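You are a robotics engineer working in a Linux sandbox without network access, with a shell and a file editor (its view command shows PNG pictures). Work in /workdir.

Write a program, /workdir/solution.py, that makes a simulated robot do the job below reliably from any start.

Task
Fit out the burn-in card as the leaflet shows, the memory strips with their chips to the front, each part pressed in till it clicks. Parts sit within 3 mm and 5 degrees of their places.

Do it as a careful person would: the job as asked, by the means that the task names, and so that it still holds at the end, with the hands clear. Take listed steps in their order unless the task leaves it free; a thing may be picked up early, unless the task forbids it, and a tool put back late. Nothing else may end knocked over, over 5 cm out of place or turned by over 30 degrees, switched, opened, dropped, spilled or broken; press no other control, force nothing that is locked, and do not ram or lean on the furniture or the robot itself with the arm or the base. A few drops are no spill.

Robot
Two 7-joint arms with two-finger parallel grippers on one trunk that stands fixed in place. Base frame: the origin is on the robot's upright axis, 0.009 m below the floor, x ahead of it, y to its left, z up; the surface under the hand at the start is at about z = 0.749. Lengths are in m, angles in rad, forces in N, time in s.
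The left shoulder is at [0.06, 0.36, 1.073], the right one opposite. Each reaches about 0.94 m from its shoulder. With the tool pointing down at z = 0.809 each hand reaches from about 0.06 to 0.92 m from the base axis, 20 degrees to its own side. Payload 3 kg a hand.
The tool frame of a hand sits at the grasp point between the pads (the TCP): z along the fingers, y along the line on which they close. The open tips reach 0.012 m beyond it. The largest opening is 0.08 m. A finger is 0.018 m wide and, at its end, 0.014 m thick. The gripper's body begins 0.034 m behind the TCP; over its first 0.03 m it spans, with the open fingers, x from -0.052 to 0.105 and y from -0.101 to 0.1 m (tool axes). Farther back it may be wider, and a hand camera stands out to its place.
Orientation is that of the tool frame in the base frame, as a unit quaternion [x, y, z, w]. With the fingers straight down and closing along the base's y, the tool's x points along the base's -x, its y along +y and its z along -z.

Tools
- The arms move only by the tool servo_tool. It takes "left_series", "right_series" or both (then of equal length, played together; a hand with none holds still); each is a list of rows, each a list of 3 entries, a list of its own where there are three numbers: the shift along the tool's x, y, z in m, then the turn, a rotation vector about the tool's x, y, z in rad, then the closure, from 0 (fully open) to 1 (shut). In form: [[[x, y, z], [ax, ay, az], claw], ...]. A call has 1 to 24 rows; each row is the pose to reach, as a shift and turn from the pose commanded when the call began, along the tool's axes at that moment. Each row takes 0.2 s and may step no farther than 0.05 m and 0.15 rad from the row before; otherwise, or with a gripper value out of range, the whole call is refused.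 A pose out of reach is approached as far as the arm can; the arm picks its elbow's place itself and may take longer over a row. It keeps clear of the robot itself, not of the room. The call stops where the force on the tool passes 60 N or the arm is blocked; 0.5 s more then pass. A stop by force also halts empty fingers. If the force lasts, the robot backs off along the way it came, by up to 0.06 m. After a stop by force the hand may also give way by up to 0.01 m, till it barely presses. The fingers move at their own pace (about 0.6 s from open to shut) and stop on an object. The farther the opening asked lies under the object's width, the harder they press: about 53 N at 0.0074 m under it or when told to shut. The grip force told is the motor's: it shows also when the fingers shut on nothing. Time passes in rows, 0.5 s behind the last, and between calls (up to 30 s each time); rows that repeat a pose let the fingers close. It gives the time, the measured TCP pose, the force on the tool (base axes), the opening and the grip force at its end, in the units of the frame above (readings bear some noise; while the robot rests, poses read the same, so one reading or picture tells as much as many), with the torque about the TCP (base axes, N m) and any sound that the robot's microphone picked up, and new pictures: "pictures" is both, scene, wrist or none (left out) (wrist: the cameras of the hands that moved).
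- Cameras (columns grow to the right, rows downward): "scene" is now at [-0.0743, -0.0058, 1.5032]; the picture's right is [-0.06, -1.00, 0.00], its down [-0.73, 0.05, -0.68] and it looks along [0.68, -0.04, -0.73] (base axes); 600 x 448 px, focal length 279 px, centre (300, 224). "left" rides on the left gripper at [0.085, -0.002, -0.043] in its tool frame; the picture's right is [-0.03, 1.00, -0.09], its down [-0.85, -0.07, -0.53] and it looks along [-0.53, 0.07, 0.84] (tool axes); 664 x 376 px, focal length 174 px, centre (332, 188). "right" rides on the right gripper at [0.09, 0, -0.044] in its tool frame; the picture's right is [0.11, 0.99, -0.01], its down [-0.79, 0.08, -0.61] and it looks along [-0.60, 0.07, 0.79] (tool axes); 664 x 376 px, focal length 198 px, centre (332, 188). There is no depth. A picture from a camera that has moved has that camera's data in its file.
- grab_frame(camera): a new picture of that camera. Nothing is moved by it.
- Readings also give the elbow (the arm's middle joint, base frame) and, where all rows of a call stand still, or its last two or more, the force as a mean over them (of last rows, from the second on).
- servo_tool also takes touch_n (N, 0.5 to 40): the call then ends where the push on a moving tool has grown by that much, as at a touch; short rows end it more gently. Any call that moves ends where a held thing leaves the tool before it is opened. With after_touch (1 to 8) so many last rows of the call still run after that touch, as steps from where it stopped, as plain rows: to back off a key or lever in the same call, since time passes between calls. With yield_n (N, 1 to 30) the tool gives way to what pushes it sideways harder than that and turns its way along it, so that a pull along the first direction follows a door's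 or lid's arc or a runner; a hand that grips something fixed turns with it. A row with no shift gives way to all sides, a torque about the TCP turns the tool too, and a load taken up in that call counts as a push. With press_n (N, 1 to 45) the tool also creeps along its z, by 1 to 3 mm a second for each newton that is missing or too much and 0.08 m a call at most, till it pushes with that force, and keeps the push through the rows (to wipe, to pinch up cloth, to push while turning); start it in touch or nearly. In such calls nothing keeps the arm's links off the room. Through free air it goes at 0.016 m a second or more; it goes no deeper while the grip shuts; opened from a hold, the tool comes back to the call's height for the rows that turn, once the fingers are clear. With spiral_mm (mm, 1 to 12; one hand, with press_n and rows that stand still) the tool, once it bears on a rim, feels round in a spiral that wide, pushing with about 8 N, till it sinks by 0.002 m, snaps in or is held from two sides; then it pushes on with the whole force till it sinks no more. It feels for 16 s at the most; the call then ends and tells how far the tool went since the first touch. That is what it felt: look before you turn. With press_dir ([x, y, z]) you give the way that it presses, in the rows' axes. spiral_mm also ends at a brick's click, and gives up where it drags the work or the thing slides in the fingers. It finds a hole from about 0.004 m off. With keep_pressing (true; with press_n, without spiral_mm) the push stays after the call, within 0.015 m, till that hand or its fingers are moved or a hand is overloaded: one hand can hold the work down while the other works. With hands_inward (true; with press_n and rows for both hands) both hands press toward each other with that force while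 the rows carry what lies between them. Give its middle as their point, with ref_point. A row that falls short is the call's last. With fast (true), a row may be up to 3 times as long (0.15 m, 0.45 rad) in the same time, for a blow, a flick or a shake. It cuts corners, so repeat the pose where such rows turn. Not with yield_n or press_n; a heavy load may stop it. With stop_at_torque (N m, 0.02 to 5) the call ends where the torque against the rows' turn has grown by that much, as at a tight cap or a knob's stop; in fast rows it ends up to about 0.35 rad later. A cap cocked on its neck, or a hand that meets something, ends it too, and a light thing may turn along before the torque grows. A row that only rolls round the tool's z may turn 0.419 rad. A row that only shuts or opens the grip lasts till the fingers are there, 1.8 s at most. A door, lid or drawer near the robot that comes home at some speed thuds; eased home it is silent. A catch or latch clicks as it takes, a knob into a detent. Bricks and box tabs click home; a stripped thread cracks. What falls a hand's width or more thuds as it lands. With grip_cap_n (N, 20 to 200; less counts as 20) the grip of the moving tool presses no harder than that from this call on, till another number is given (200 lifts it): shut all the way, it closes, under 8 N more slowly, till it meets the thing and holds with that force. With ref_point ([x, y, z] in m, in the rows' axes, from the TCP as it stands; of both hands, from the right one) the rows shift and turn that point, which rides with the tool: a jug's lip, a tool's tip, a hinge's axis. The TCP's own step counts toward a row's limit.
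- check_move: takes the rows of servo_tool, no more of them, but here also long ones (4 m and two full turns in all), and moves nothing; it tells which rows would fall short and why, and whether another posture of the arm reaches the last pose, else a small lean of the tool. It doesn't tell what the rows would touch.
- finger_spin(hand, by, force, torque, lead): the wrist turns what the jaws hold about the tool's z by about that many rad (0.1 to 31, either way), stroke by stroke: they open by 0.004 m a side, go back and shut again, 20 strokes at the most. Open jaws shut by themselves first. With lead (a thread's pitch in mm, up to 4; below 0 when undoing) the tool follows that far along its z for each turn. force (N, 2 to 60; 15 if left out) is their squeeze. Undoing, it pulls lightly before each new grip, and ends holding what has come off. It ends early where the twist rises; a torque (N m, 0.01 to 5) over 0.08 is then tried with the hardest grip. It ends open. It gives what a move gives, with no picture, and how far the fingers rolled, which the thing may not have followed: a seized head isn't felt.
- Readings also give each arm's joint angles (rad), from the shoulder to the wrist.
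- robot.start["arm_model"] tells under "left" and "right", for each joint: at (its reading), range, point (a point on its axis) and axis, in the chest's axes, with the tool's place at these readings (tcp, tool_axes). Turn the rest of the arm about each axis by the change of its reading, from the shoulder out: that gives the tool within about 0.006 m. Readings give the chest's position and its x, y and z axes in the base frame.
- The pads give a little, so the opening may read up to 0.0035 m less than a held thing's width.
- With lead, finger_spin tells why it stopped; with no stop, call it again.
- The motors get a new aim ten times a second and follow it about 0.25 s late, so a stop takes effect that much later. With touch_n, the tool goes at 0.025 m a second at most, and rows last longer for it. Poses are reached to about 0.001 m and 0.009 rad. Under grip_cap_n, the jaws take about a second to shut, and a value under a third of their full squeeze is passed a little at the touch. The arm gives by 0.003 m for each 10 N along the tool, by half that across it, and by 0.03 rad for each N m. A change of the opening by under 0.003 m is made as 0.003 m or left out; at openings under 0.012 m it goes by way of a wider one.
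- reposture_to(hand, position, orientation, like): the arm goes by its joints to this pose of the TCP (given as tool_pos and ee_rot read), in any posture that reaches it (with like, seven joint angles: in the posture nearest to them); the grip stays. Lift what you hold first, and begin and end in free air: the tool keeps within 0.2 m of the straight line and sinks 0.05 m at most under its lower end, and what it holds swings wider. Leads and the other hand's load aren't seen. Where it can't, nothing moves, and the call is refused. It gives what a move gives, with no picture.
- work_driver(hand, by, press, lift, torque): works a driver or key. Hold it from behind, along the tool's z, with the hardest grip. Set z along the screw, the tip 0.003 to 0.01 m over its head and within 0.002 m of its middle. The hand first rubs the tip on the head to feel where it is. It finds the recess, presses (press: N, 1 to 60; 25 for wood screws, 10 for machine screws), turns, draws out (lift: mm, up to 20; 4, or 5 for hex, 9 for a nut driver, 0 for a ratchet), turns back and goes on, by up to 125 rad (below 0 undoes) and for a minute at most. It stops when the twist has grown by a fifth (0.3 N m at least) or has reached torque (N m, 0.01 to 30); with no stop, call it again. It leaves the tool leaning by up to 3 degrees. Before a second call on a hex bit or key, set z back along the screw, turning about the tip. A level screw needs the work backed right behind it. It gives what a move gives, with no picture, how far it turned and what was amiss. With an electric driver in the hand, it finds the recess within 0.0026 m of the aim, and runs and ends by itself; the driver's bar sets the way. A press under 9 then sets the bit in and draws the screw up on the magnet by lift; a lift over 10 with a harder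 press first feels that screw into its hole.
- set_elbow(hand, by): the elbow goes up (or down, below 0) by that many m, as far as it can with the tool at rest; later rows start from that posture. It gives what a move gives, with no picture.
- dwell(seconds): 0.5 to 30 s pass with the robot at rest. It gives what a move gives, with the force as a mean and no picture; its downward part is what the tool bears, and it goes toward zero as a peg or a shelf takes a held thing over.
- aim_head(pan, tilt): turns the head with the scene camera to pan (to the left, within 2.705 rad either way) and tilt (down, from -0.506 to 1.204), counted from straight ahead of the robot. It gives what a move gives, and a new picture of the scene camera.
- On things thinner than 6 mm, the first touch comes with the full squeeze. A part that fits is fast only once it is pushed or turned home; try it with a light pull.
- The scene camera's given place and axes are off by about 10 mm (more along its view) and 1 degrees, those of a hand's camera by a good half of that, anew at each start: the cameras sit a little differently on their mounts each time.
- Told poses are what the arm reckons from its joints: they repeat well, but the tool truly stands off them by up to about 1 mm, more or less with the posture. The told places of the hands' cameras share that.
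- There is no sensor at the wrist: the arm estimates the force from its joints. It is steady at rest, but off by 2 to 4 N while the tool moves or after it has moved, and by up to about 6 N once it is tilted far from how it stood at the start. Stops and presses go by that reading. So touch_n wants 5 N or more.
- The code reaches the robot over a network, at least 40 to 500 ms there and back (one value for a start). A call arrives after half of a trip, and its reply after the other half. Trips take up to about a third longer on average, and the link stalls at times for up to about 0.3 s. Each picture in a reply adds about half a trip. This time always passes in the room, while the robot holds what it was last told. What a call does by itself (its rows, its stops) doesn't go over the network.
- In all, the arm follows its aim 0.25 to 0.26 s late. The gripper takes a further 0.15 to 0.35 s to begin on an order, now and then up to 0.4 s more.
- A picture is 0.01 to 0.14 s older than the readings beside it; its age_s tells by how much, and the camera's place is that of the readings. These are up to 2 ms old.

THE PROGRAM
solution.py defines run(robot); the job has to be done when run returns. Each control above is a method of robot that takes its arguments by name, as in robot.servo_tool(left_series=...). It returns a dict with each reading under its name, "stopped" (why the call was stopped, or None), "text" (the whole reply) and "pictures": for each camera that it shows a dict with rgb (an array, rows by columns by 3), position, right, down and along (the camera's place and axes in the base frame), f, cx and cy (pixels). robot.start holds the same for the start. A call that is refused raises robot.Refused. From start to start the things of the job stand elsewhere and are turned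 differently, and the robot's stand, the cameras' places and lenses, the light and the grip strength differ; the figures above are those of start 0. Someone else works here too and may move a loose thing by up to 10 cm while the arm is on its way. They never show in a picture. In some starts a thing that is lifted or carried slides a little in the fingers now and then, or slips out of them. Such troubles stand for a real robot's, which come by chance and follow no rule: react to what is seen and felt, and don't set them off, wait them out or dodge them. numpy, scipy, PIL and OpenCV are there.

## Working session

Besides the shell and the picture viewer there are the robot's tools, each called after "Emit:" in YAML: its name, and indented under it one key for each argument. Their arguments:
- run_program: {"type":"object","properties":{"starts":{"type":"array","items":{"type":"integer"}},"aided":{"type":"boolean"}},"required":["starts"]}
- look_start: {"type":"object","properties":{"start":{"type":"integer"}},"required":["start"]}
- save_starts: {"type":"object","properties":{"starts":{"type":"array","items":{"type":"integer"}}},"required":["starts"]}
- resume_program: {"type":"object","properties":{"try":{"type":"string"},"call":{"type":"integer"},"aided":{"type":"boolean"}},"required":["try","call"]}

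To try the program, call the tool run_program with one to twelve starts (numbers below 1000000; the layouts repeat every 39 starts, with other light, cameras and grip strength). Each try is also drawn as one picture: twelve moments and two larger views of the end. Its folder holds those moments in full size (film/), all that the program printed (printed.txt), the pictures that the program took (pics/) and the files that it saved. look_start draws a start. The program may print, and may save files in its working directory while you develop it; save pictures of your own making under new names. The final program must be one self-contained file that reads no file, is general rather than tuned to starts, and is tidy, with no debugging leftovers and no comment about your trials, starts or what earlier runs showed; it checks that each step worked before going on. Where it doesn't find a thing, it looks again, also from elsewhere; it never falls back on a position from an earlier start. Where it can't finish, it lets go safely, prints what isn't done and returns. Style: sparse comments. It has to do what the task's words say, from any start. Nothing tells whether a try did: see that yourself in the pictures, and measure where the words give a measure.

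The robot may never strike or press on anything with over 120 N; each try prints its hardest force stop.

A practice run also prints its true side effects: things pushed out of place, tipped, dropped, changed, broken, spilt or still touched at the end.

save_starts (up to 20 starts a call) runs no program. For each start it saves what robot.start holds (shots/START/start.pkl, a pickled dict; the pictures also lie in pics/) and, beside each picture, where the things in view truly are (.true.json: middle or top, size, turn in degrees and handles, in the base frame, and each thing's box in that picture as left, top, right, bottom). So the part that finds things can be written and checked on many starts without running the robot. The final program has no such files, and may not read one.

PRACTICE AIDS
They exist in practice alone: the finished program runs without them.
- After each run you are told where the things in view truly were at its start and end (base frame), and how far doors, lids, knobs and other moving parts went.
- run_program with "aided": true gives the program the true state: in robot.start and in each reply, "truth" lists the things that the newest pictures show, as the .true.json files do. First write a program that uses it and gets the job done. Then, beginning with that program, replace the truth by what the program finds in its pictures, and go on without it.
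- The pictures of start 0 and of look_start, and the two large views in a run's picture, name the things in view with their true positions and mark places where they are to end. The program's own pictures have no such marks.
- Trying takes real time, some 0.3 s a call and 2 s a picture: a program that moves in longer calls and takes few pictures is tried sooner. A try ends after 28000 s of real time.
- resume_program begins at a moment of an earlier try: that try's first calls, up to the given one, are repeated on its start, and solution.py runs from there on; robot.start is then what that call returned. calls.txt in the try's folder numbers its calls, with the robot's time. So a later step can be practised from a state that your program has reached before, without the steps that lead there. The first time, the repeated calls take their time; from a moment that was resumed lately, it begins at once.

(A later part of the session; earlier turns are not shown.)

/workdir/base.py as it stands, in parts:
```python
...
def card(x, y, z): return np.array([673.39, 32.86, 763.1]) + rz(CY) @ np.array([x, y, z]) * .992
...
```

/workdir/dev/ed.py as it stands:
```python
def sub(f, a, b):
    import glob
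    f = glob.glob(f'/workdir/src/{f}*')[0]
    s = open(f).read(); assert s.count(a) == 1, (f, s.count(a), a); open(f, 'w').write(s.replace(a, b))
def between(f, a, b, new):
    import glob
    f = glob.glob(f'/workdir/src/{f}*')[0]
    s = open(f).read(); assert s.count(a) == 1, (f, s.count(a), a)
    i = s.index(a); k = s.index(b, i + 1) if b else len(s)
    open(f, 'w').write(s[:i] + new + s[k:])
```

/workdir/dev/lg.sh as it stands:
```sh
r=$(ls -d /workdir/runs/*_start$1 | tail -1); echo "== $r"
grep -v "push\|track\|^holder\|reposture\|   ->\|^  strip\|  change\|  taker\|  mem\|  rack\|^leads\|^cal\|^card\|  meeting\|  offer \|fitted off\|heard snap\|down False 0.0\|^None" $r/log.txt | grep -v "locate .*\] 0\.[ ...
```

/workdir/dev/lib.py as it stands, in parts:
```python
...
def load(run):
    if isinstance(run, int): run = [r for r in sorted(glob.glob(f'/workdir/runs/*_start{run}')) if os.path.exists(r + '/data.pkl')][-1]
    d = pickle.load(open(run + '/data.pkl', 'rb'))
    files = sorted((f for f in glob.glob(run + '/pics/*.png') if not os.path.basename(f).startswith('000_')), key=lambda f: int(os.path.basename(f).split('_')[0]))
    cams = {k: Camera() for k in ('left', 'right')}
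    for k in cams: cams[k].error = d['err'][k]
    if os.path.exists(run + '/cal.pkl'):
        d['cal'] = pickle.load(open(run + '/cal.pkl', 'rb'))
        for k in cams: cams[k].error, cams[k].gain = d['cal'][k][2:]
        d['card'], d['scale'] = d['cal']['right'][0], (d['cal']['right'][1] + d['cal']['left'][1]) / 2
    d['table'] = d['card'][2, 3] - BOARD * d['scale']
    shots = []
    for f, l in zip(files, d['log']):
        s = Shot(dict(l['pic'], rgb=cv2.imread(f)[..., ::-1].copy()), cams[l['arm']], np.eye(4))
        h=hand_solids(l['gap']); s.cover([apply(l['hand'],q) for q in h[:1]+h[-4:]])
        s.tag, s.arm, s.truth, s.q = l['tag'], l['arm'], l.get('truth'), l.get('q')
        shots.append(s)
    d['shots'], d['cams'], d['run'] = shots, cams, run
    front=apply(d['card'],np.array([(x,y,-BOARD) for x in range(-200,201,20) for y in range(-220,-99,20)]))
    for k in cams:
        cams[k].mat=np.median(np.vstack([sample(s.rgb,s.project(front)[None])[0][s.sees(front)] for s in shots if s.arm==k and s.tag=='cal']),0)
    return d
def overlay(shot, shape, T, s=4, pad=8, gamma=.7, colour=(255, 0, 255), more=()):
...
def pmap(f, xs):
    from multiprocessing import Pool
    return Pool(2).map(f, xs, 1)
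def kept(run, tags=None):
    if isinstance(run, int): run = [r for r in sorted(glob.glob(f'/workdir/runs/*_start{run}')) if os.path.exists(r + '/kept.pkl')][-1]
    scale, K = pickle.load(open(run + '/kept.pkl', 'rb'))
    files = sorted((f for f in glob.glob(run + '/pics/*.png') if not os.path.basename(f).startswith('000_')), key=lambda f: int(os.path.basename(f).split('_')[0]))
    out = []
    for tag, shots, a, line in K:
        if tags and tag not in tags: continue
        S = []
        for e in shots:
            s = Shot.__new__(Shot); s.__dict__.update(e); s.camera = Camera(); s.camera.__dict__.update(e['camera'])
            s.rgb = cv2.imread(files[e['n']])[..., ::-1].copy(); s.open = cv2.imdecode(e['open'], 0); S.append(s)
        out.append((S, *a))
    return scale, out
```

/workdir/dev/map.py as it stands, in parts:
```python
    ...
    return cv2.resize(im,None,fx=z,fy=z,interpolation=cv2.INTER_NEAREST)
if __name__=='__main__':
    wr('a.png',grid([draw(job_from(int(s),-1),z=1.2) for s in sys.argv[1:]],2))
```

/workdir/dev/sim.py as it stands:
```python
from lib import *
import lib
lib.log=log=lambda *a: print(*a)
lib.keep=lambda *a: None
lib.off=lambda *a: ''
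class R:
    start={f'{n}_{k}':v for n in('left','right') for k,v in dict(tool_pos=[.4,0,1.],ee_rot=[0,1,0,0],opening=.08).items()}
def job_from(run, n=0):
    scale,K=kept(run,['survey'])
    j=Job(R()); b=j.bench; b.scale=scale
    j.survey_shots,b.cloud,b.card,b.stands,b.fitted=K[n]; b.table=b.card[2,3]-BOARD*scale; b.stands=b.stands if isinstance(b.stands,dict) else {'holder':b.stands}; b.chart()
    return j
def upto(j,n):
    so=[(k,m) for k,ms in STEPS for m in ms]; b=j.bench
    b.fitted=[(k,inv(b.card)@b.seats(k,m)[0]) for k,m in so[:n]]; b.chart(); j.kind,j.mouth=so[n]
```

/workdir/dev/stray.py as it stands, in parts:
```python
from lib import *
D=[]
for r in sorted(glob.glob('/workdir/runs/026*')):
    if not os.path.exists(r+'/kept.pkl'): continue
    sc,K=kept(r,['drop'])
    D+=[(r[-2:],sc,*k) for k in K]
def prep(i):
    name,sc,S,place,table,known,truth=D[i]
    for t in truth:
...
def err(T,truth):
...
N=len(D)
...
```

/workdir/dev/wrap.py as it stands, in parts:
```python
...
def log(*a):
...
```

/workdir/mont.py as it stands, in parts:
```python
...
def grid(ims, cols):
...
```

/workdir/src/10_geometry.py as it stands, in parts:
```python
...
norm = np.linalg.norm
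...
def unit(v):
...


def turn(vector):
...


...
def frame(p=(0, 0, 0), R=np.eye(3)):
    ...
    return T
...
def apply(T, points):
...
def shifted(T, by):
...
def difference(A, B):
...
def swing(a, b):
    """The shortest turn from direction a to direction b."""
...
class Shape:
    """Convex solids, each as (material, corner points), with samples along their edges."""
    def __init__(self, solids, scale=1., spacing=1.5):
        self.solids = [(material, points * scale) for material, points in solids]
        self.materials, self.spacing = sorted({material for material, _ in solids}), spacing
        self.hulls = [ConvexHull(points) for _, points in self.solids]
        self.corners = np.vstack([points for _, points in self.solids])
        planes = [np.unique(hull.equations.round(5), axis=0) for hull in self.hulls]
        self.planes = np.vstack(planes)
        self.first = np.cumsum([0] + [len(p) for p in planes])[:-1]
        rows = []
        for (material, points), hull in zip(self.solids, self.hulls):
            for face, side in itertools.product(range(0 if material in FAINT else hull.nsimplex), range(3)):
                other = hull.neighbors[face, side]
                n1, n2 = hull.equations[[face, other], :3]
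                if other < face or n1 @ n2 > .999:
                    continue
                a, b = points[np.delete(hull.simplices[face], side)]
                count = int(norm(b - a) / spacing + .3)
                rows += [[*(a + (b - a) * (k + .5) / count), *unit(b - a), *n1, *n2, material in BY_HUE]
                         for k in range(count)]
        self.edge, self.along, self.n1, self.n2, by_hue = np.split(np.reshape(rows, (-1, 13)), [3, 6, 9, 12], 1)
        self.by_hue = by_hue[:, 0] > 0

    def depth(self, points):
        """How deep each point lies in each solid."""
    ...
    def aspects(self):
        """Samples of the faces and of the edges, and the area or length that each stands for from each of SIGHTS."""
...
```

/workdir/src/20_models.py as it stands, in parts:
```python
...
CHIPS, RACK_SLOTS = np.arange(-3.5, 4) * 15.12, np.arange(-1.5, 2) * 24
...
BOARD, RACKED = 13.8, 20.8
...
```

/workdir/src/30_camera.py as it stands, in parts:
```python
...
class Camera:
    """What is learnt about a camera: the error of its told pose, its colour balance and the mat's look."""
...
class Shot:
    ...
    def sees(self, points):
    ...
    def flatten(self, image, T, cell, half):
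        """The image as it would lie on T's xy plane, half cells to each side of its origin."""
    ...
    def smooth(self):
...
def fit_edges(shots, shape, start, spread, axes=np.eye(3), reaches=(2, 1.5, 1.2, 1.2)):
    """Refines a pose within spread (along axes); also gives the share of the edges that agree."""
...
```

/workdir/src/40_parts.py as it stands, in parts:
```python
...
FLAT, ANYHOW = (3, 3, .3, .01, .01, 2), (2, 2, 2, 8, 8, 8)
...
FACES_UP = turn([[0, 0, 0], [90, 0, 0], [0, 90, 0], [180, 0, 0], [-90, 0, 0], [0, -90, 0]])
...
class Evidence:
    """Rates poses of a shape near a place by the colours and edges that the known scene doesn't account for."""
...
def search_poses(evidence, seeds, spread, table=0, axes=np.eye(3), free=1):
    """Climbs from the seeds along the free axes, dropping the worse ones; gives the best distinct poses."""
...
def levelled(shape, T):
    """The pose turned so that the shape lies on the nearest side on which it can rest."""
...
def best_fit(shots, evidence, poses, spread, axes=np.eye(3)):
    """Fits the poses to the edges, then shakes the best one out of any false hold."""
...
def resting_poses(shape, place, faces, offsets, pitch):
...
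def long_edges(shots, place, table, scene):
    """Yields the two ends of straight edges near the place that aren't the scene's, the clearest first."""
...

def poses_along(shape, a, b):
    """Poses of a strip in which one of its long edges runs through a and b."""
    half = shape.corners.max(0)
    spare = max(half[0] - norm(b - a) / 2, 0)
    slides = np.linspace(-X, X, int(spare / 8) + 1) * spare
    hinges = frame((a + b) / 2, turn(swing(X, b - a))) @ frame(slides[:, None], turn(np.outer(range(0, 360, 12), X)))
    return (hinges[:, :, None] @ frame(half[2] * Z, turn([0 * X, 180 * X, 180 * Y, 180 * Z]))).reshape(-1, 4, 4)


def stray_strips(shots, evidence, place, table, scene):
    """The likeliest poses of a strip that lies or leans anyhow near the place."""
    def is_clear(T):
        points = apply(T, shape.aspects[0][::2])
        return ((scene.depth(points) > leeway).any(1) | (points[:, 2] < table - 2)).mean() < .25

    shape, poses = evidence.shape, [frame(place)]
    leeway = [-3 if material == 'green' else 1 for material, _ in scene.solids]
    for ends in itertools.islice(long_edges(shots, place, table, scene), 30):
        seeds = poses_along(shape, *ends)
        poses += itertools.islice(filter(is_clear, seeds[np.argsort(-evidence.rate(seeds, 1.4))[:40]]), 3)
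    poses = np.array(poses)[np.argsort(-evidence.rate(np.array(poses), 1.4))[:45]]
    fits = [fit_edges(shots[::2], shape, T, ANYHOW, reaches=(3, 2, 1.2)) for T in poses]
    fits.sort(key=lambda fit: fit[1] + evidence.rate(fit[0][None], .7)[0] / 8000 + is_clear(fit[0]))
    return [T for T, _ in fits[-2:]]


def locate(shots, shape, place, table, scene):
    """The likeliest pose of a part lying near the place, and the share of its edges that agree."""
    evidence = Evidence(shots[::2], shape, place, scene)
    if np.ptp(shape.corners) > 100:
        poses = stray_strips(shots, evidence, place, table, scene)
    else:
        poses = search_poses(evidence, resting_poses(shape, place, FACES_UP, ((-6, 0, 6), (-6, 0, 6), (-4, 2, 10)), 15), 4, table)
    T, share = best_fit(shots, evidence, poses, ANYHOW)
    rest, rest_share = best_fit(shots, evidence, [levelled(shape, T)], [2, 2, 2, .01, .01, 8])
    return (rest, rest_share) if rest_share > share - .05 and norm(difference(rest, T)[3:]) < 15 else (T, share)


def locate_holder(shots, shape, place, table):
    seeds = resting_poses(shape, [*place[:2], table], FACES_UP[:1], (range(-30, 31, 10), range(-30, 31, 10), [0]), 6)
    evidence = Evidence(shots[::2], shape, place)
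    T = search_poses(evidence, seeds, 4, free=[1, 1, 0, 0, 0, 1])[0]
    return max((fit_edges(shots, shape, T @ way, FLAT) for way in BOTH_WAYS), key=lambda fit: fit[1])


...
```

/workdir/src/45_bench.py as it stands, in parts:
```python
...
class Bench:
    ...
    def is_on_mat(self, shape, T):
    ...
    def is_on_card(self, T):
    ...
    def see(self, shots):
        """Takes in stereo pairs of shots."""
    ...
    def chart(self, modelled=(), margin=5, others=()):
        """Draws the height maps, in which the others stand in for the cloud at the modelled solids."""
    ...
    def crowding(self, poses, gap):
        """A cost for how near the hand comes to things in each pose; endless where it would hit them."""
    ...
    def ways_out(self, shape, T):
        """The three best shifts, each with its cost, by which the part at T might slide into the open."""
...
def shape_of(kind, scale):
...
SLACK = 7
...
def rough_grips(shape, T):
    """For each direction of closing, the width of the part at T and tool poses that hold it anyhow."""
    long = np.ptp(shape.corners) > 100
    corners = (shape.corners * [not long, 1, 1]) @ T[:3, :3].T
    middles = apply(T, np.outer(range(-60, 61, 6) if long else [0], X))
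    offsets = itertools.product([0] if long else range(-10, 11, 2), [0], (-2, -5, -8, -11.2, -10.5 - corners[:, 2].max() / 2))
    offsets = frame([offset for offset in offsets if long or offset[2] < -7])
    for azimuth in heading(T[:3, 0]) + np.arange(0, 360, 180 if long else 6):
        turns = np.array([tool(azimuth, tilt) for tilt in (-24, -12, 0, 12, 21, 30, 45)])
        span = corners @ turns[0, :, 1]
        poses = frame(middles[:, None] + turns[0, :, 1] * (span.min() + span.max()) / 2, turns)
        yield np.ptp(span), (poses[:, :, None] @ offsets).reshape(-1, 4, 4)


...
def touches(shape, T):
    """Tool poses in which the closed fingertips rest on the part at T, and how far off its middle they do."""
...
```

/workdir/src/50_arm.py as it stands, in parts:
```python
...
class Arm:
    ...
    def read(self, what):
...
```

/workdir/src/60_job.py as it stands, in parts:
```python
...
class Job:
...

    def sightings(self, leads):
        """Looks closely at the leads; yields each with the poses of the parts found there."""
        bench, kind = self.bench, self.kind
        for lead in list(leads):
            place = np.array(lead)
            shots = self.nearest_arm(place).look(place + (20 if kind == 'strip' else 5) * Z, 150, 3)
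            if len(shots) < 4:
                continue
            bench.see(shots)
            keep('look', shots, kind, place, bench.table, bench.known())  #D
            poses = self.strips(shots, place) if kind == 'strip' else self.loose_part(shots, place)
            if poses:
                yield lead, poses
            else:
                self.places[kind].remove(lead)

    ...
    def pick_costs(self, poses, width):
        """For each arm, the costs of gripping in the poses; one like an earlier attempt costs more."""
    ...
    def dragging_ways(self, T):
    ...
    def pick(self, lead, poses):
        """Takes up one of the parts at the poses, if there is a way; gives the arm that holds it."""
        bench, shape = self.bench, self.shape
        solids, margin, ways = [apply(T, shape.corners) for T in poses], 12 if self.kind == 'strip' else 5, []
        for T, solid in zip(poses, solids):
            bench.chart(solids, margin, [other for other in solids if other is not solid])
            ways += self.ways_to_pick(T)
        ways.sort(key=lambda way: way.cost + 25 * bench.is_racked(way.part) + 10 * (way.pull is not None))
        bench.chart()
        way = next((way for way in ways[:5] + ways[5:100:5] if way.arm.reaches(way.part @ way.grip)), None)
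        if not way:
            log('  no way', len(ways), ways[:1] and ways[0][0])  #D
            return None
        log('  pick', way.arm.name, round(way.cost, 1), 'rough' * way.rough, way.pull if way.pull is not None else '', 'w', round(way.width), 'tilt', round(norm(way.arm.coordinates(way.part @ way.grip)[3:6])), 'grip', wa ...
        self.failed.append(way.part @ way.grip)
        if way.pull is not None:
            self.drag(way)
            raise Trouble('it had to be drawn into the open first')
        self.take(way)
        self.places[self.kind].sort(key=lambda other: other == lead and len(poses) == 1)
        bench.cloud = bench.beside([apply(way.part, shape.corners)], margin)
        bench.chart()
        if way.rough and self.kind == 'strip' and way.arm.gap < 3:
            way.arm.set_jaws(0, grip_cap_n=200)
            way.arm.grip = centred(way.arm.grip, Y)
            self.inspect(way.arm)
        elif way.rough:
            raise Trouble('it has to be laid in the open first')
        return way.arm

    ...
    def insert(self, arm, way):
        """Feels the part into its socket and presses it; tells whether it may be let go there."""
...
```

View /workdir/v/a.png

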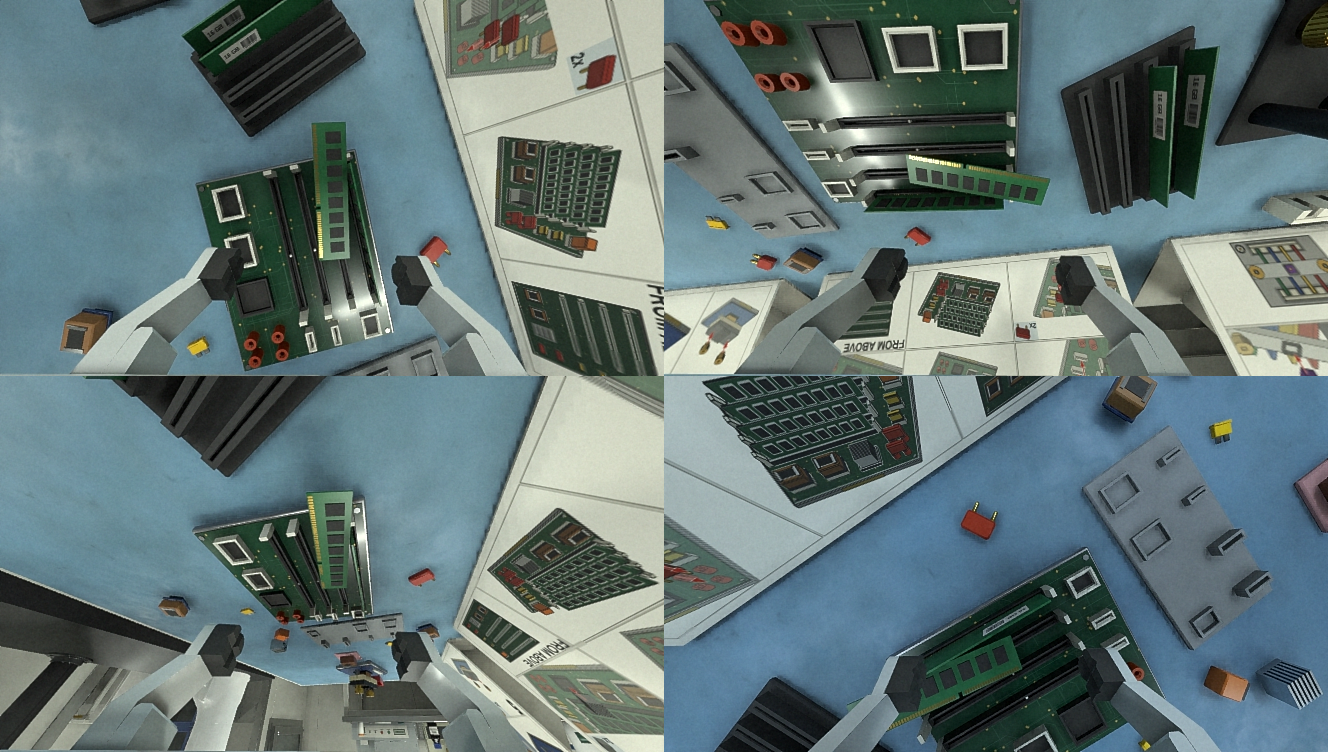

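```bash
cd /workdir/dev && cat > t.py <<'EOF'
from stray import *
def f(i):
    name,sc,S,place,table,known,truth=prep(i)
    t=time.time(); T,share=locate(S,shape_of('strip',sc),place,table,Shape(known,spacing=4))
    return T,share,time.time()-t,err(T,truth)
R=pmap(f,range(N))
pickle.dump(R,open('/tmp/strayfits.pkl','wb'))
faces={0:[],1:[]}
for i,(T,share,t,e) in enumerate(R):
    print(i,round(share,2),round(t),e)
    name,sc,S,*_=D[i]
    for s in S:
        v=unit(s.eye-T[:3,3])@T[:3,1]
        if abs(v)>.7 and share>.62 and s.sees(apply(T,shape_of('strip',sc).corners)).all():
            P=T@frame([0,.7,0],np.array([[1,0,0],[0,0,1],[0,-1,0.]]))
            faces[int(v>0)].append(s.flatten(s.rgb,P,sc/6,(420,110)))
print([len(v) for v in faces.values()])
wr('a.png',np.vstack([np.mean(v,0).astype(np.uint8) for v in faces.values()]))
for v in faces.values():
    m=np.mean(v,0); print(m[160:215:3,100:300].mean(1).round().astype(int).tolist())
EOF
python3 t.py
```

```text
0 0.73 5 [-0.  -0.2 -0.4] yaw -1 tilt 37/38
1 0.55 5 [ 0.1 -0.7 -1. ] yaw -1 tilt 23/22
2 0.65 4 [-0.5  0.9 -0.5] yaw -0 tilt 23/25
3 0.7 4 [0.4 0.1 0.1] yaw -1 tilt 36/37
4 0.72 5 [ 0.1 -0.3  0.1] yaw -0 tilt 71/76
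5 0.62 4 [ 1.1 -0.6 -1.1] yaw -0 tilt 11/11
6 0.64 4 [0.8 0.2 0.2] yaw -0 tilt 37/37
7 0.69 5 [ 0.8 -1.2 -1.4] yaw 0 tilt 90/93
8 0.81 4 [ 0.2 -0.1  0.4] yaw -0 tilt 75/75
9 0.71 5 [-0.4 -0.3  0.4] yaw -0 tilt 7/6
10 0.85 4 [-0.3 -0.5  0.3] yaw 0 tilt 91/92
11 0.69 5 [ 0.2 -0.9 -0.4] yaw -1 tilt 87/90
12 0.8 4 [-0.2 -0.3  0.6] yaw -1 tilt 90/90
13 0.74 4 [-0.1 -0.8 -0.6] yaw -0 tilt 95/94
14 0.38 4 [-4.5 -3.7 15.9] yaw 1 tilt 0/146
15 0.49 4 [ 2.7 -0.1  1.7] yaw -1 tilt 0/2
16 0.7 5 [ 1.7  0.2 -0.6] yaw -1 tilt 85/86
17 0.65 4 [ 1.8 -1.2 -0.7] yaw -0 tilt 36/37
18 0.64 4 [1.2 0.2 0.5] yaw 0 tilt 90/90
19 0.68 4 [ 1.6  0.2 -1.2] yaw 0 tilt 110/110
[16, 40]
[[35, 80, 40], [35, 80, 40], [36, 80, 40], [38, 79, 39], [40, 78, 38], [44, 77, 36], [51, 76, 36], [63, 79, 37], [75, 82, 40], [84, 84, 41], [88, 84, 42], [89, 84, 43], [88, 84, 46], [84, 84, 51], [79, 84, 58], [75, 83, 66], [73, 84, 74], [71, 84, 80], [71, 84, 86]]
[[45, 78, 52], [45, 78, 51], [45, 78, 51], [46, 78, 50], [49, 79, 49], [54, 81, 49], [65, 85, 51], [80, 92, 56], [93, 98, 59], [98, 98, 58], [100, 97, 57], [100, 97, 58], [96, 95, 59], [84, 86, 55], [63, 68, 45], [45, 52, 37], [34, 43, 34], [29, 39, 35], [28, 37, 36]]
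```

View /workdir/v/a.png

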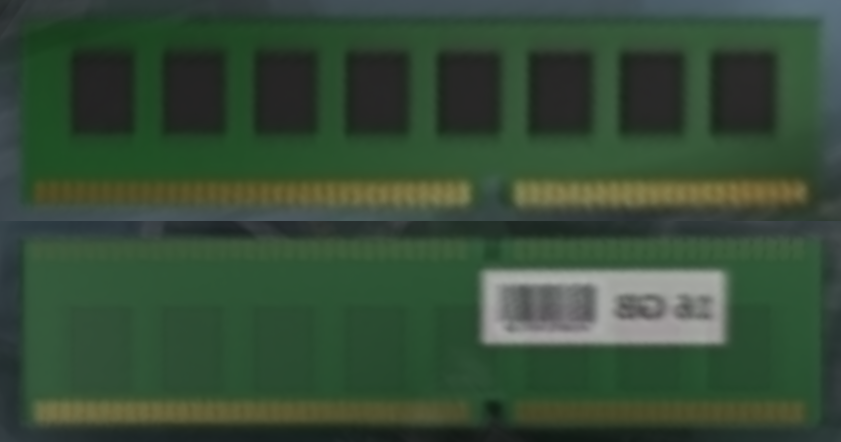

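```bash
cd /workdir/dev && cat > stray2.py <<'EOF'
from lib import *
import re
def looks(pattern):
    out=[]
    for r in sorted(glob.glob('/workdir/runs/'+pattern)):
        if not os.path.exists(r+'/kept.pkl'): continue
        scale,K0=pickle.load(open(r+'/kept.pkl','rb')); L=open(r+'/log.txt').read().split('\n')
        files = sorted((f for f in glob.glob(r + '/pics/*.png') if not os.path.basename(f).startswith('000_')), key=lambda f: int(os.path.basename(f).split('_')[0]))
        for j,(tag,shots,a,n) in enumerate([k for k in K0 if k[0]=='look']):
            if a[0]!='strip': continue
            line=''
            for l in L[n:n+12]:
                if l.startswith('  locate'): line=l; break
                if l.startswith(('  pick','TROUBLE')): break
            out.append((r[-11:].replace('start','')+f'/{j}',scale,[dict(e,file=files[e['n']]) for e in shots],*a[1:],line))
    return out
def unpack(shots):
    S=[]
    for e in shots:
        s = Shot.__new__(Shot); s.__dict__.update(e); s.camera = Camera(); s.camera.__dict__.update(e['camera'])
        s.rgb = cv2.imread(e['file'])[..., ::-1].copy(); s.open = cv2.imdecode(e['open'], 0); S.append(s)
    return S
if __name__=='__main__':
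    A=[a for p in ('025*','027*','028*','029*','031*','032*') for a in looks(p) if a[-1]]
    pickle.dump(A,open('/workdir/dev/straylooks.pkl','wb'))
    print(len(A))
    from collections import Counter
    print(Counter(a[0].split('/')[0] for a in A))
else: A=pickle.load(open('/workdir/dev/straylooks.pkl','rb'))
EOF
python3 stray2.py; python3 - <<'EOF'
import sys; sys.path.insert(0,'/workdir/dev')
from stray2 import *
for i,a in enumerate(A):
    m=re.match(r'  locate \[(.*?)\] (\S+) off \[(.*?)\](.*)',a[-1])
    if m and (float(m[2])>.45 or norm(np.array(m[3].split(),float))<8): print(i,a[0],m[2],round(norm(np.array(m[3].split(),float))),m[4].replace(' yaw ','y').replace(' tilt ','t'),end=' | ')
EOF
```

```text
143
Counter({'032_47': 26, '031_53': 17, '032_41': 16, '032_94': 13, '025_16': 12, '025_17': 10, '032_53': 10, '027_46': 9, '028_42': 6, '028_55': 5, '025_15': 4, '025_18': 4, '028_56': 3, '031_39': 3, '031_51': 2, '027_16': 1, '029_16': 1, '031_52': 1})
1 025_15/13 0.75 2 y1t90/90 | 3 025_15/15 0.78 1 y0t90/90 | 7 025_16/7 0.84 1 y-0t102/103 | 8 025_16/8 0.8 1 y-0t102/101 | 10 025_16/10 0.75 1 y-0t102/102 | 12 025_16/12 0.77 1 y-0t102/103 | 14 025_16/14 0.77 1 y-0t102/99 | 17 025_17/10 0.87 1 y0t90/90 | 18 025_17/11 0.86 1 y0t90/90 | 20 025_17/13 0.68 14 y-0t90/90 | 21 025_17/14 0.62 29 y-0t90/90 | 22 025_17/16 0.67 14 y-0t90/90 | 23 025_17/18 0.65 14 y-0t90/90 | 24 025_17/19 0.66 14 y-0t90/90 | 25 025_17/20 0.88 0 y0t90/90 | 26 025_18/4 0.93 1 y-1t90/90 | 28 025_18/7 0.72 0 y-0t90/92 | 30 027_16/2 0.4 2 y0t1/8 | 31 027_46/6 0.78 1 y0t86/87 | 32 027_46/7 0.96 1 y-0t90/90 | 33 027_46/8 0.95 1 y-0t90/90 | 34 027_46/9 0.97 1 y-0t90/90 | 35 027_46/10 0.96 1 y-0t90/90 | 36 027_46/11 0.95 1 y0t90/90 | 38 027_46/13 0.74 1 y-0t86/84 | 39 027_46/14 0.95 1 y-0t90/90 |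 40 028_42/9 0.45 2 y0t75/74 | 41 028_42/10 0.55 2 y0t75/74 | 42 028_42/11 0.59 1 y0t74/76 | 43 028_42/12 0.6 1 y-1t76/78 | 44 028_42/13 0.54 1 y-1t76/75 | 45 028_42/14 0.55 1 y-0t76/78 | 46 028_55/1 0.49 1 y-0t1/2 | 47 028_55/2 0.47 0 y-0t1/1 | 48 028_55/3 0.53 1 y-1t33/32 | 51 028_56/7 0.63 1 y0t91/93 | 52 028_56/8 0.68 0 y0t91/93 | 53 028_56/9 0.7 1 y0t89/90 | 54 029_16/1 0.58 1 y-0t1/1 | 55 031_39/5 0.83 1 y-0t90/91 | 56 031_39/6 0.47 28 y180t1/170 | 57 031_39/10 0.7 1 y-180t90/90 | 58 031_51/12 0.6 2 y-0t90/90 | 60 031_52/9 0.71 2 y-1t101/102 | 61 031_53/3 0.73 2 y0t20/21 | 63 031_53/5 0.69 1 y-0t46/47 | 64 031_53/6 0.84 1 y-0t46/48 | 65 031_53/7 0.69 1 y-1t46/48 | 66 031_53/8 0.82 1 y0t46/48 | 67 031_53/9 0.65 1 y-0t46/48 | 68 031_53/10 0.83 2 y-0t46/48 | 69 031_53/11 0.69 1 y-0t46/48 | 70 031_53/12 0.81 1 y-0t46/48 | 71 031_53/13 0.77 1 y0t46/48 | 72 031_53/14 0.79 1 y-0t46/46 | 73 031_53/15 0.8 1 y0t46/48 | 74 031_53/16 0.85 1 y-1t46/48 | 75 031_53/17 0.74 2 y-1t46/48 | 76 031_53/18 0.83 1 y-0t46/48 | 77 031_53/19 0.68 1 y0t46/48 | 78 032_41/1 0.46 3 y-1t17/167 | 79 032_41/2 0.75 1 y-0t59/60 | 81 032_41/4 0.56 2 y0t37/38 | 84 032_41/7 0.81 1 y-0t90/92 | 85 032_41/8 0.81 2 y-0t90/90 | 87 032_41/10 0.47 581 y151t0/177 | 94 032_47/1 0.73 2 y-0t28/30 | 95 032_47/3 0.52 19 y-0t1/169 | 96 032_47/4 0.46 129 y-90t1/156 | 97 032_47/5 0.5 18 y-0t1/171 | 98 032_47/6 0.53 16 y0t1/170 | 99 032_47/7 0.54 130 y90t1/26 | 100 032_47/8 0.57 129 y-90t1/154 | 101 032_47/9 0.53 130 y-90t1/154 | 102 032_47/10 0.6 131 y90t1/26 | 103 032_47/11 0.51 131 y90t1/25 | 104 032_47/12 0.56 130 y-90t1/154 | 105 032_47/13 0.52 130 y-90t1/155 | 106 032_47/14 0.51 128 y90t1/27 | 107 032_47/15 0.64 130 y90t1/26 | 108 032_47/16 0.57 131 y-90t1/154 | 110 032_47/18 0.5 30 y0t1/170 | 111 032_47/19 0.49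 16 y-2t1/167 | 112 032_47/20 0.58 1 y180t91/89 | 113 032_47/21 0.55 2 y180t92/91 | 116 032_47/24 0.49 8 y-2t9/165 | 118 032_47/26 0.49 3 y180t92/91 | 119 032_47/27 0.94 1 y-0t90/90 | 120 032_53/2 0.78 1 y0t73/75 | 121 032_53/3 0.89 1 y-0t90/90 | 122 032_53/4 0.81 1 y0t90/90 | 123 032_53/6 0.7 2 y-1t40/42 | 127 032_53/10 0.74 1 y0t90/90 | 128 032_53/11 0.72 1 y0t90/90 | 130 032_94/0 0.62 1 y0t1/2 | 131 032_94/1 0.72 2 y-0t90/90 | 134 032_94/4 0.69 1 y-0t90/90 | 135 032_94/5 0.67 1 y-0t90/90 | 136 032_94/6 0.93 1 y0t90/90 | 137 032_94/7 0.72 1 y0t90/90 | 138 032_94/8 0.65 1 y-1t90/90 | 139 032_94/9 0.65 3 y-0t90/99 | 140 032_94/10 0.78 1 y-0t90/90 | 142 032_94/12 0.78 2 y-0t90/90 | 
```

```bash
cd /workdir/dev && cat > e1.py <<'EOF'
from ed import *
between('40', 'def poses_along(', 'def locate_holder(', '''def poses_along(shape, a, b):
    """Poses of a strip in which one of its long edges runs through a and b."""
    half = shape.corners.max(0)
    spare = max(half[0] - norm(b - a) / 2, 0)
    slides = np.linspace(-X, X, int(spare / 2) + 2) * (spare + 1)
    hinges = frame((a + b) / 2, turn(swing(X, b - a))) @ frame(slides[:, None], turn(np.outer(range(0, 360, 12), X)))
    return (hinges[:, :, None] @ frame(half[2] * Z, turn([0 * X, 180 * X, 180 * Y, 180 * Z]))).reshape(-1, 4, 4)


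def strip_likeness(shots, shape, poses):
    """The correlation of what the shots show at each pose with a strip's pattern of chips, label and contacts."""
    x, z = np.array(list(itertools.product(np.arange(-12, 13) * 5.04, (-13.3, -8, 0, 7.5, 12.7)))).T
    chips, label = (abs(x[:, None] - CHIPS).min(1) < 5) & (abs(z - 3) < 7), (abs(x - 31) < 20) & (abs(z - 4) < 6)
    contacts = np.outer(z < -11, [-1, .3])
    patterns = np.float32([contacts + np.outer(chips, [-1, -.4]), contacts + np.outer(label, [-1, 1])])
    spots = np.float32([x, 0 * x, z, 0 * x + 15 / shape.corners[:, 2].max()])
    total = weights = 0
    for shot in shots:
        r, g, b = cv2.split(shot.smooth())
        u, v, w = np.swapaxes(shot.matrix @ poses, 0, 1).astype(np.float32) @ spots
        seen = cv2.remap(np.dstack([np.maximum(g - np.maximum(r, b), 0), g / 4, shot.open]), u / w, v / w, cv2.INTER_NEAREST)
        side, shown = (unit(shot.eye - poses[:, :3, 3]) * poses[:, :3, 1]).sum(1), seen[..., 2:]
        a, b = ((each - (each * shown).sum(1, keepdims=True) / (shown.sum(1, keepdims=True) + .01)) * shown
                for each in (seen[..., :2], patterns[(side > 0) * 1]))
        weight = side ** 2 * shown.mean((1, 2))
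        total += weight * (a * b).sum((1, 2)) / np.sqrt(((a * a).sum((1, 2)) + 500) * ((b * b).sum((1, 2)) + 1))
        weights += weight
    return total / (weights + .08 * len(shots))


def stray_strip(shots, evidence, place, table, scene):
    """The likeliest pose of a strip that lies or leans anyhow near the place, and how well it fits."""
    def is_clear(T):
        points = apply(T, shape.aspects[0][::2])
        return ((scene.depth(points) > leeway).any(1) | (points[:, 2] < table - 2)).mean() < .25

    def rate(poses):
        return strip_likeness(shots[::2], shape, poses) + evidence.rate(poses, 1.4) / 8000

    shape, poses = evidence.shape, [frame(place)]
    leeway = [-3 if material == 'green' else 1 for material, _ in scene.solids]
    for ends in itertools.islice(long_edges(shots, place, table, scene), 30):
        seeds = poses_along(shape, *ends)
        poses += itertools.islice(filter(is_clear, seeds[np.argsort(-rate(seeds))[:40]]), 3)
    poses = np.array(poses)[np.argsort(-rate(np.array(poses)))[:45]]
    poses, shares = map(np.array, zip(*(fit_edges(shots[::2], shape, T, ANYHOW, reaches=(3, 2, 1.2)) for T in poses)))
    return poses[np.argmax(shares + rate(poses) + list(map(is_clear, poses)))]


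def locate(shots, shape, place, table, scene):
    """The likeliest pose of a part lying near the place, and the share of its edges that agree."""
    evidence = Evidence(shots[::2], shape, place, scene)
    if np.ptp(shape.corners) > 100:
        poses = [stray_strip(shots, evidence, place, table, scene)]
    else:
        poses = search_poses(evidence, resting_poses(shape, place, FACES_UP, ((-6, 0, 6), (-6, 0, 6), (-4, 2, 10)), 15), 4, table)
    T, share = best_fit(shots, evidence, poses, ANYHOW)
    rest, rest_share = best_fit(shots, evidence, [levelled(shape, T)], [2, 2, 2, .01, .01, 8])
    return (rest, rest_share) if rest_share > share - .05 and norm(difference(rest, T)[3:]) < 15 else (T, share)


''')
EOF
python3 e1.py; cat > t.py <<'EOF'
from stray2 import *
def f(i):
    name,sc,shots,place,table,known,line=A[i]; S=unpack(shots); sh=shape_of('strip',sc)
    t=time.time(); T,share=locate(S,sh,place,table,Shape(known,spacing=4))
    m=re.match(r'  locate \[(.*?)\] (\S+) off \[(.*?)\]',line)
    true=np.array(m[1].split(),float)+np.array(m[3].split(),float) if m else np.zeros(3)
    return i,T,share,strip_likeness(S,sh,T[None])[0],norm(true-T[:3,3]),time.time()-t
I=[int(x) for x in sys.argv[1:]] or [i for i in range(len(A)) if not 65<i<77 and not 32<i<37]
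R=pmap(f,I); pickle.dump(R,open('/tmp/R.pkl','wb'))
print('time',np.mean([r[-1] for r in R]))
print('true:',*[f'{i}:{s:.2f}/{l:.2f}' for i,T,s,l,d,t in R if d<4])
print('other:',*[f'{i}:{s:.2f}/{l:.2f}/{d:.0f}' for i,T,s,l,d,t in R if d>=4])
EOF
time python3 t.py
```

```text
time 5.386685132980347
true: 1:0.75/0.78 2:0.70/0.68 3:0.79/0.79 6:0.86/0.76 7:0.83/0.78 8:0.81/0.74 10:0.77/0.76 12:0.77/0.74 14:0.77/0.75 17:0.86/0.73 18:0.86/0.76 19:0.76/0.74 20:0.76/0.81 21:0.78/0.80 22:0.77/0.81 23:0.74/0.81 24:0.74/0.80 25:0.88/0.82 26:0.92/0.77 28:0.72/0.72 30:0.44/0.42 31:0.77/0.77 32:0.95/0.76 38:0.73/0.67 39:0.95/0.77 40:0.46/0.73 41:0.54/0.70 42:0.57/0.75 43:0.59/0.71 44:0.56/0.71 45:0.54/0.72 48:0.51/0.64 51:0.65/0.77 52:0.69/0.76 53:0.70/0.75 54:0.59/0.36 55:0.83/0.80 57:0.79/0.80 58:0.59/0.76 60:0.70/0.74 61:0.72/0.50 63:0.71/0.49 64:0.84/0.46 65:0.70/0.43 77:0.68/0.25 81:0.52/0.60 83:0.51/0.23 84:0.82/0.75 85:0.80/0.74 86:0.66/0.52 91:0.71/0.55 94:0.75/0.39 112:0.75/0.78 113:0.74/0.75 118:0.78/0.80 119:0.94/0.78 120:0.78/0.78 121:0.90/0.84 122:0.81/0.72 123:0.70/0.74 126:0.63/0.60 127:0.74/0.59 128:0.72/0.61 130:0.62/0.30 131:0.73/0.77 134:0.69/0.77 135:0.66/0.77 136:0.93/0.74 137:0.78/0.80 138:0.70/0.77 139:0.72/0.79 140:0.79/0.75 142:0.78/0.56
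other: 0:0.17/0.13/238 4:0.37/0.23/20 5:0.07/0.15/399 9:0.37/0.54/47 11:0.48/0.23/56 13:0.40/0.33/7 15:0.37/0.25/7 16:0.66/0.68/101 27:0.18/0.26/167 29:0.56/0.38/232 37:0.67/0.73/137 46:0.42/0.37/32 47:0.47/0.36/32 49:0.36/0.34/31 50:0.32/0.33/31 56:0.48/0.15/15 59:0.42/0.08/13 62:0.75/0.43/52 78:0.63/0.35/6 79:0.55/0.64/6 80:0.33/0.06/15 82:0.42/0.13/14 87:0.47/0.10/585 88:0.38/0.02/440 89:0.18/0.03/626 90:0.19/0.09/786 92:0.15/0.02/477 93:0.33/-0.00/182 95:0.77/0.70/44 96:0.36/0.31/14 97:0.76/0.70/44 98:0.76/0.71/44 99:0.61/0.50/45 100:0.51/0.42/7 101:0.62/0.54/45 102:0.60/0.56/45 103:0.64/0.57/45 104:0.62/0.57/45 105:0.64/0.58/45 106:0.60/0.49/45 107:0.61/0.50/45 108:0.60/0.51/45 109:0.49/0.22/103 110:0.76/0.71/44 111:0.77/0.71/44 114:0.21/0.13/152 115:0.24/0.08/122 116:0.73/0.79/58 117:0.54/0.30/4 124:0.32/0.11/19 125:0.42/0.30/40 129:0.36/0.19/35 132:0.30/0.02/152 133:0.26/0.04/152 141:0.43/0.15/28
real	5m50.427s
user	11m28.695s
sys	0m1.909s
```

```bash
cd /workdir/dev && cat > sv.py <<'EOF'
from stray2 import *
R={r[0]:r for r in pickle.load(open('/tmp/R.pkl','rb'))}
ims=[]
for i in map(int,sys.argv[1:]):
    name,sc,shots,place,table,known,line=A[i]; S=unpack(shots); sh=shape_of('strip',sc); T=R[i][1]
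    s=max(S,key=lambda s:abs(unit(s.eye-T[:3,3])@T[:3,1])*s.sees(apply(T,sh.corners)).mean())
    im=overlay(s,sh,T,2,pad=22); k=min(300/im.shape[1],240/im.shape[0]); im=cv2.resize(im,None,fx=k,fy=k,interpolation=cv2.INTER_AREA)
    cv2.putText(im,str(i),(3,16),0,.6,(255,255,0),2); ims.append(im)
wr('a.png',grid(ims,4))
EOF
python3 sv.py 9 16 29 37 62 78 79 95 100 116 117 83
```

```text
(no output)
```

View /workdir/v/a.png

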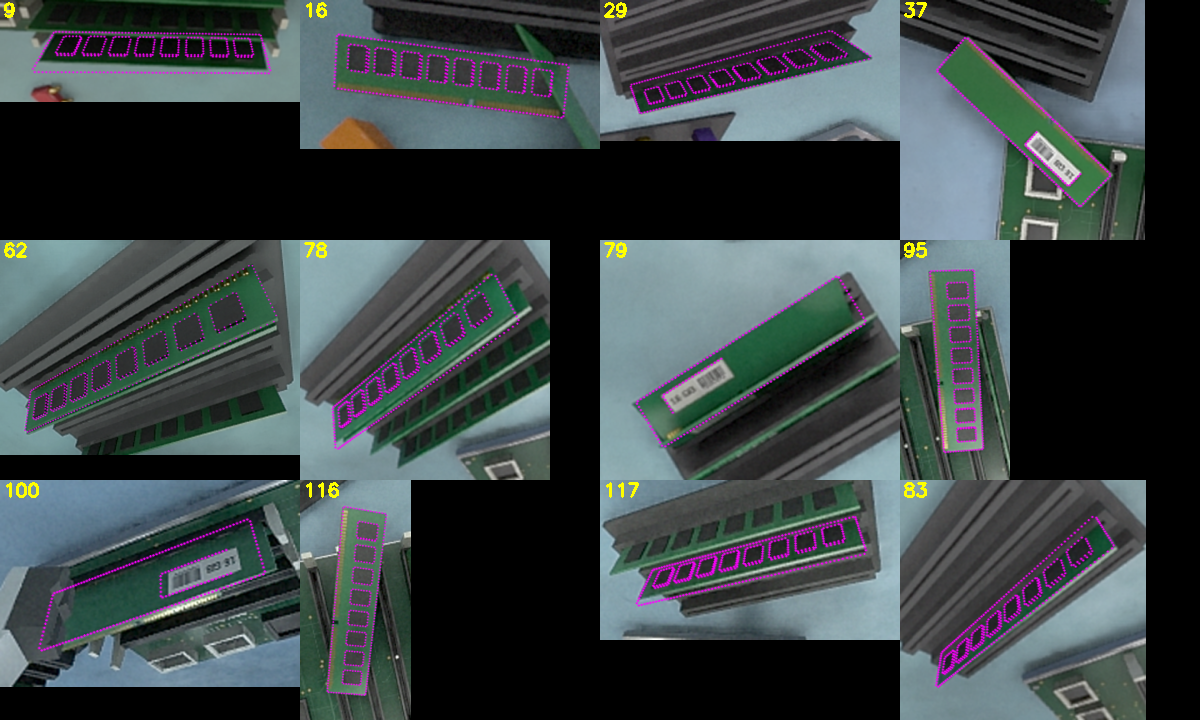

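```bash
cd /workdir/dev && cat > e1.py <<'EOF'
from ed import *
between('40', 'def stray_strip(', 'def locate_holder(', '''def stray_strip(shots, evidence, place, table, scene):
    """The likeliest pose of a strip that lies or leans anyhow near the place."""
    def is_clear(T):
        points = apply(T, shape.aspects[0][::2])
        return ((scene.depth(points) > leeway).any(1) | (points[:, 2] < table - 2)).mean() < .25

    def rate(poses):
        return strip_likeness(shots[::2], shape, poses) + evidence.rate(poses, 1.4) / 8000

    def ranked_fits(views, starts):
        poses, shares = map(np.array, zip(*(fit_edges(views, shape, T, ANYHOW, reaches=(3, 2, 1.2)) for T in starts)))
        return poses[np.argsort(-shares - rate(poses) - list(map(is_clear, poses)))]

    shape, found = evidence.shape, [frame(place)]
    leeway = [-3 if material == 'green' else 1 for material, _ in scene.solids]
    for ends in itertools.islice(long_edges(shots, place, table, scene), 30):
        seeds = poses_along(shape, *ends)
        found += itertools.islice(filter(is_clear, seeds[np.argsort(-rate(seeds))[:40]]), 3)
    found = ranked_fits(shots[::2], np.array(found)[np.argsort(-rate(np.array(found)))[:45]])
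    return ranked_fits(shots, [*found[:4], *found[0] @ frame(np.outer((-15, -5, 5, 15), X))])[0]


def locate(shots, shape, place, table, scene):
    """The likeliest pose of a part lying near the place, and how well it fits the shots, up to 1."""
    evidence = Evidence(shots[::2], shape, place, scene)
    if shape.is_long:
        poses = [stray_strip(shots, evidence, place, table, scene)]
    else:
        poses = search_poses(evidence, resting_poses(shape, place, FACES_UP, ((-6, 0, 6), (-6, 0, 6), (-4, 2, 10)), 15), 4, table)
    T, share = best_fit(shots, evidence, poses, ANYHOW)
    rest, rest_share = best_fit(shots, evidence, [levelled(shape, T)], [2, 2, 2, .01, .01, 8])
    if rest_share > share - .05 and norm(difference(rest, T)[3:]) < 15:
        T, share = rest, rest_share
    return T, (share + strip_likeness(shots, shape, T[None])[0]) / 2 if shape.is_long else share


''')
sub('10', """        self.corners = np.vstack([points for _, points in self.solids])
""", """        self.corners = np.vstack([points for _, points in self.solids])
        self.is_long = np.ptp(self.corners) > 100
""")
sub('45', """    long = np.ptp(shape.corners) > 100
""", """    long = shape.is_long
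""")
sub('60', """        self.failed.append(way.part @ way.grip)
""", """        self.failed.append(way.part @ way.grip)
        if len(self.failed) > 2:
            self.defer(lead)
""")
sub('60', """        self.places[self.kind].sort(key=lambda other: other == lead and len(poses) == 1)
""", """        if len(poses) == 1:
            self.defer(lead)
""")
sub('60', """    def sightings(self, leads):
""", """    def defer(self, lead):
        self.places[self.kind].sort(key=lambda other: other == lead)

    def sightings(self, leads):
""")
EOF
python3 e1.py; python3 t.py 9 16 29 46 47 62 77 78 79 83 95 100 116 117 139; grep -n -B3 "no way" ../runs/032_start94/log.txt ../runs/032_start41/log.txt | cut -c1-170 | head -24
```

```text
time 6.263009945551555
true: 77:0.47/0.26 79:0.63/0.52 83:0.37/0.23 139:0.72/0.79
other: 9:0.45/0.54/47 16:0.67/0.68/101 29:0.47/0.38/232 46:0.39/0.36/32 47:0.36/0.30/55 62:0.61/0.43/52 78:0.49/0.36/6 95:0.73/0.70/44 100:0.56/0.50/45 116:0.76/0.79/58 117:0.42/0.30/4
../runs/032_start94/log.txt-163-TROUBLE the fingers missed it
../runs/032_start94/log.txt-164-strip (-22, -5, 8.1) t 1353.2
../runs/032_start94/log.txt-165-  locate [669.62 319.17 750.32] 0.78 off [0.4 -0.2 0.6] yaw -0 tilt 90/90
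../runs/032_start94/log.txt:166:  no way 0 []
../runs/032_start94/log.txt-167-  locate [636.9 69.87 778.8] 0.41 off [20.2 -2.9 0.2] yaw -0 tilt 1/179
../runs/032_start94/log.txt-168-  locate [670.42 317.87 749.83] 0.78 off [-0.4 1.1 1.1] yaw -0 tilt 90/90
../runs/032_start94/log.txt:169:  no way 0 []
--
../runs/032_start41/log.txt-108-strip (-22, 20, 8.1) t 1123.6
../runs/032_start41/log.txt-109-holder [714.93 -214.64 736.34] 0.53 28
../runs/032_start41/log.txt-110-  locate [665.87 81.55 744.93] 0.81 off [0.1 1.4 -0.] yaw -0 tilt 90/92
../runs/032_start41/log.txt:111:  no way 0 []
../runs/032_start41/log.txt-112-  locate [665.79 81.47 745.17] 0.81 off [0.2 1.5 -0.3] yaw -0 tilt 90/90
../runs/032_start41/log.txt:113:  no way 0 []
```

```bash
cd /workdir/dev && cat >> sim.py <<'EOF'
def job_at(run, line):
    from stray2 import unpack
    r=glob.glob(f'/workdir/runs/{run}')[0]
    scale,K=pickle.load(open(r+'/kept.pkl','rb'))
    files = sorted((f for f in glob.glob(r + '/pics/*.png') if not os.path.basename(f).startswith('000_')), key=lambda f: int(os.path.basename(f).split('_')[0]))
    un=lambda shots: unpack([dict(e,file=files[e['n']]) for e in shots])
    K=[k for k in K if k[3]<line]
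    j=Job(R()); b=j.bench; b.scale=scale
    sv=[k for k in K if k[0]=='survey'][-1]
    b.cloud,b.card,b.stands,b.fitted=sv[2]; b.table=b.card[2,3]-BOARD*scale
    tr=[k for k in K if k[0]=='track']
    L=open(r+'/log.txt').read().split('\n')[:line]
    upto(j,sum(l.startswith('  fitted') for l in L))
    lk=[k for k in K if k[0]=='look'][-1]; S=un(lk[1]); b.see(S); j.kind=lk[2][0]
    T,share=locate(S,j.shape,lk[2][1],b.table,Shape(b.known(),spacing=4))
    return j,S,T
EOF
cat > t2.py <<'EOF'
from sim import *
ims=[]
for run,line in (('032_start94',166),('032_start41',111)):
    j,S,T=job_at(run,line); b=j.bench
    ims+=[overlay(S[0],j.shape,T,1,pad=90),overlay(S[2],j.shape,T,1,pad=90)]
    b.chart([apply(T,j.shape.corners)],12)
    print(T[:3,3],b.table,b.stands.keys(),b.is_on_mat(j.shape,T),b.is_on_card(T))
    poses,aside=touches(j.shape,T); print(len(poses),[ (round(c,1),p.round()) for c,p in b.ways_out(j.shape,T)])
    print('crowd',np.sort(b.crowding(shifted(poses,.8*Z),0))[::len(poses)//8],[np.sort(c)[:3] for a,c in j.pick_costs(poses,-SLACK)])
    W=j.dragging_ways(T); print(sorted(w.cost for w in W)[:3])
    for w,P in rough_grips(j.shape,T): print(w,np.sort(b.crowding(shifted(P,.8*Z),w+SLACK))[:3])
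wr('a.png',grid(ims,4))
EOF
python3 t2.py
```

```text
[669.61 319.17 750.33] 749.7396597629815 dict_keys(['holder', 'rack']) True False
616 [(np.float64(0.7), array([52., 18.,  0.])), (np.float64(0.8), array([55.,  4.,  0.])), (np.float64(1.7), array([46., 31.,  0.]))]
crowd [0.15  inf  inf  inf  inf  inf  inf  inf] [array([inf, inf, inf]), array([0.29, 0.37, 1.12])]
[np.float64(inf), np.float64(inf), np.float64(inf)]
28.976195591317385 [inf inf inf]
28.976195591317378 [inf inf inf]
[665.86  81.59 745.08] 735.4660052839877 dict_keys(['holder', 'rack']) False False
616 [(np.float64(0.7), array([53., 15.,  0.])), (np.float64(1.0), array([47., 28.,  0.])), (np.float64(2.5), array([-53., -15.,   0.]))]
crowd [0.   0.   0.   0.   0.   0.05 0.24  inf] [array([0., 0., 0.]), array([0.01, 0.01, 0.01])]
[np.float64(19.31188629972137), np.float64(19.311886299721372), np.float64(19.342380790723087)]
28.269161343225193 [inf inf inf]
28.269161343225193 [inf inf inf]
```

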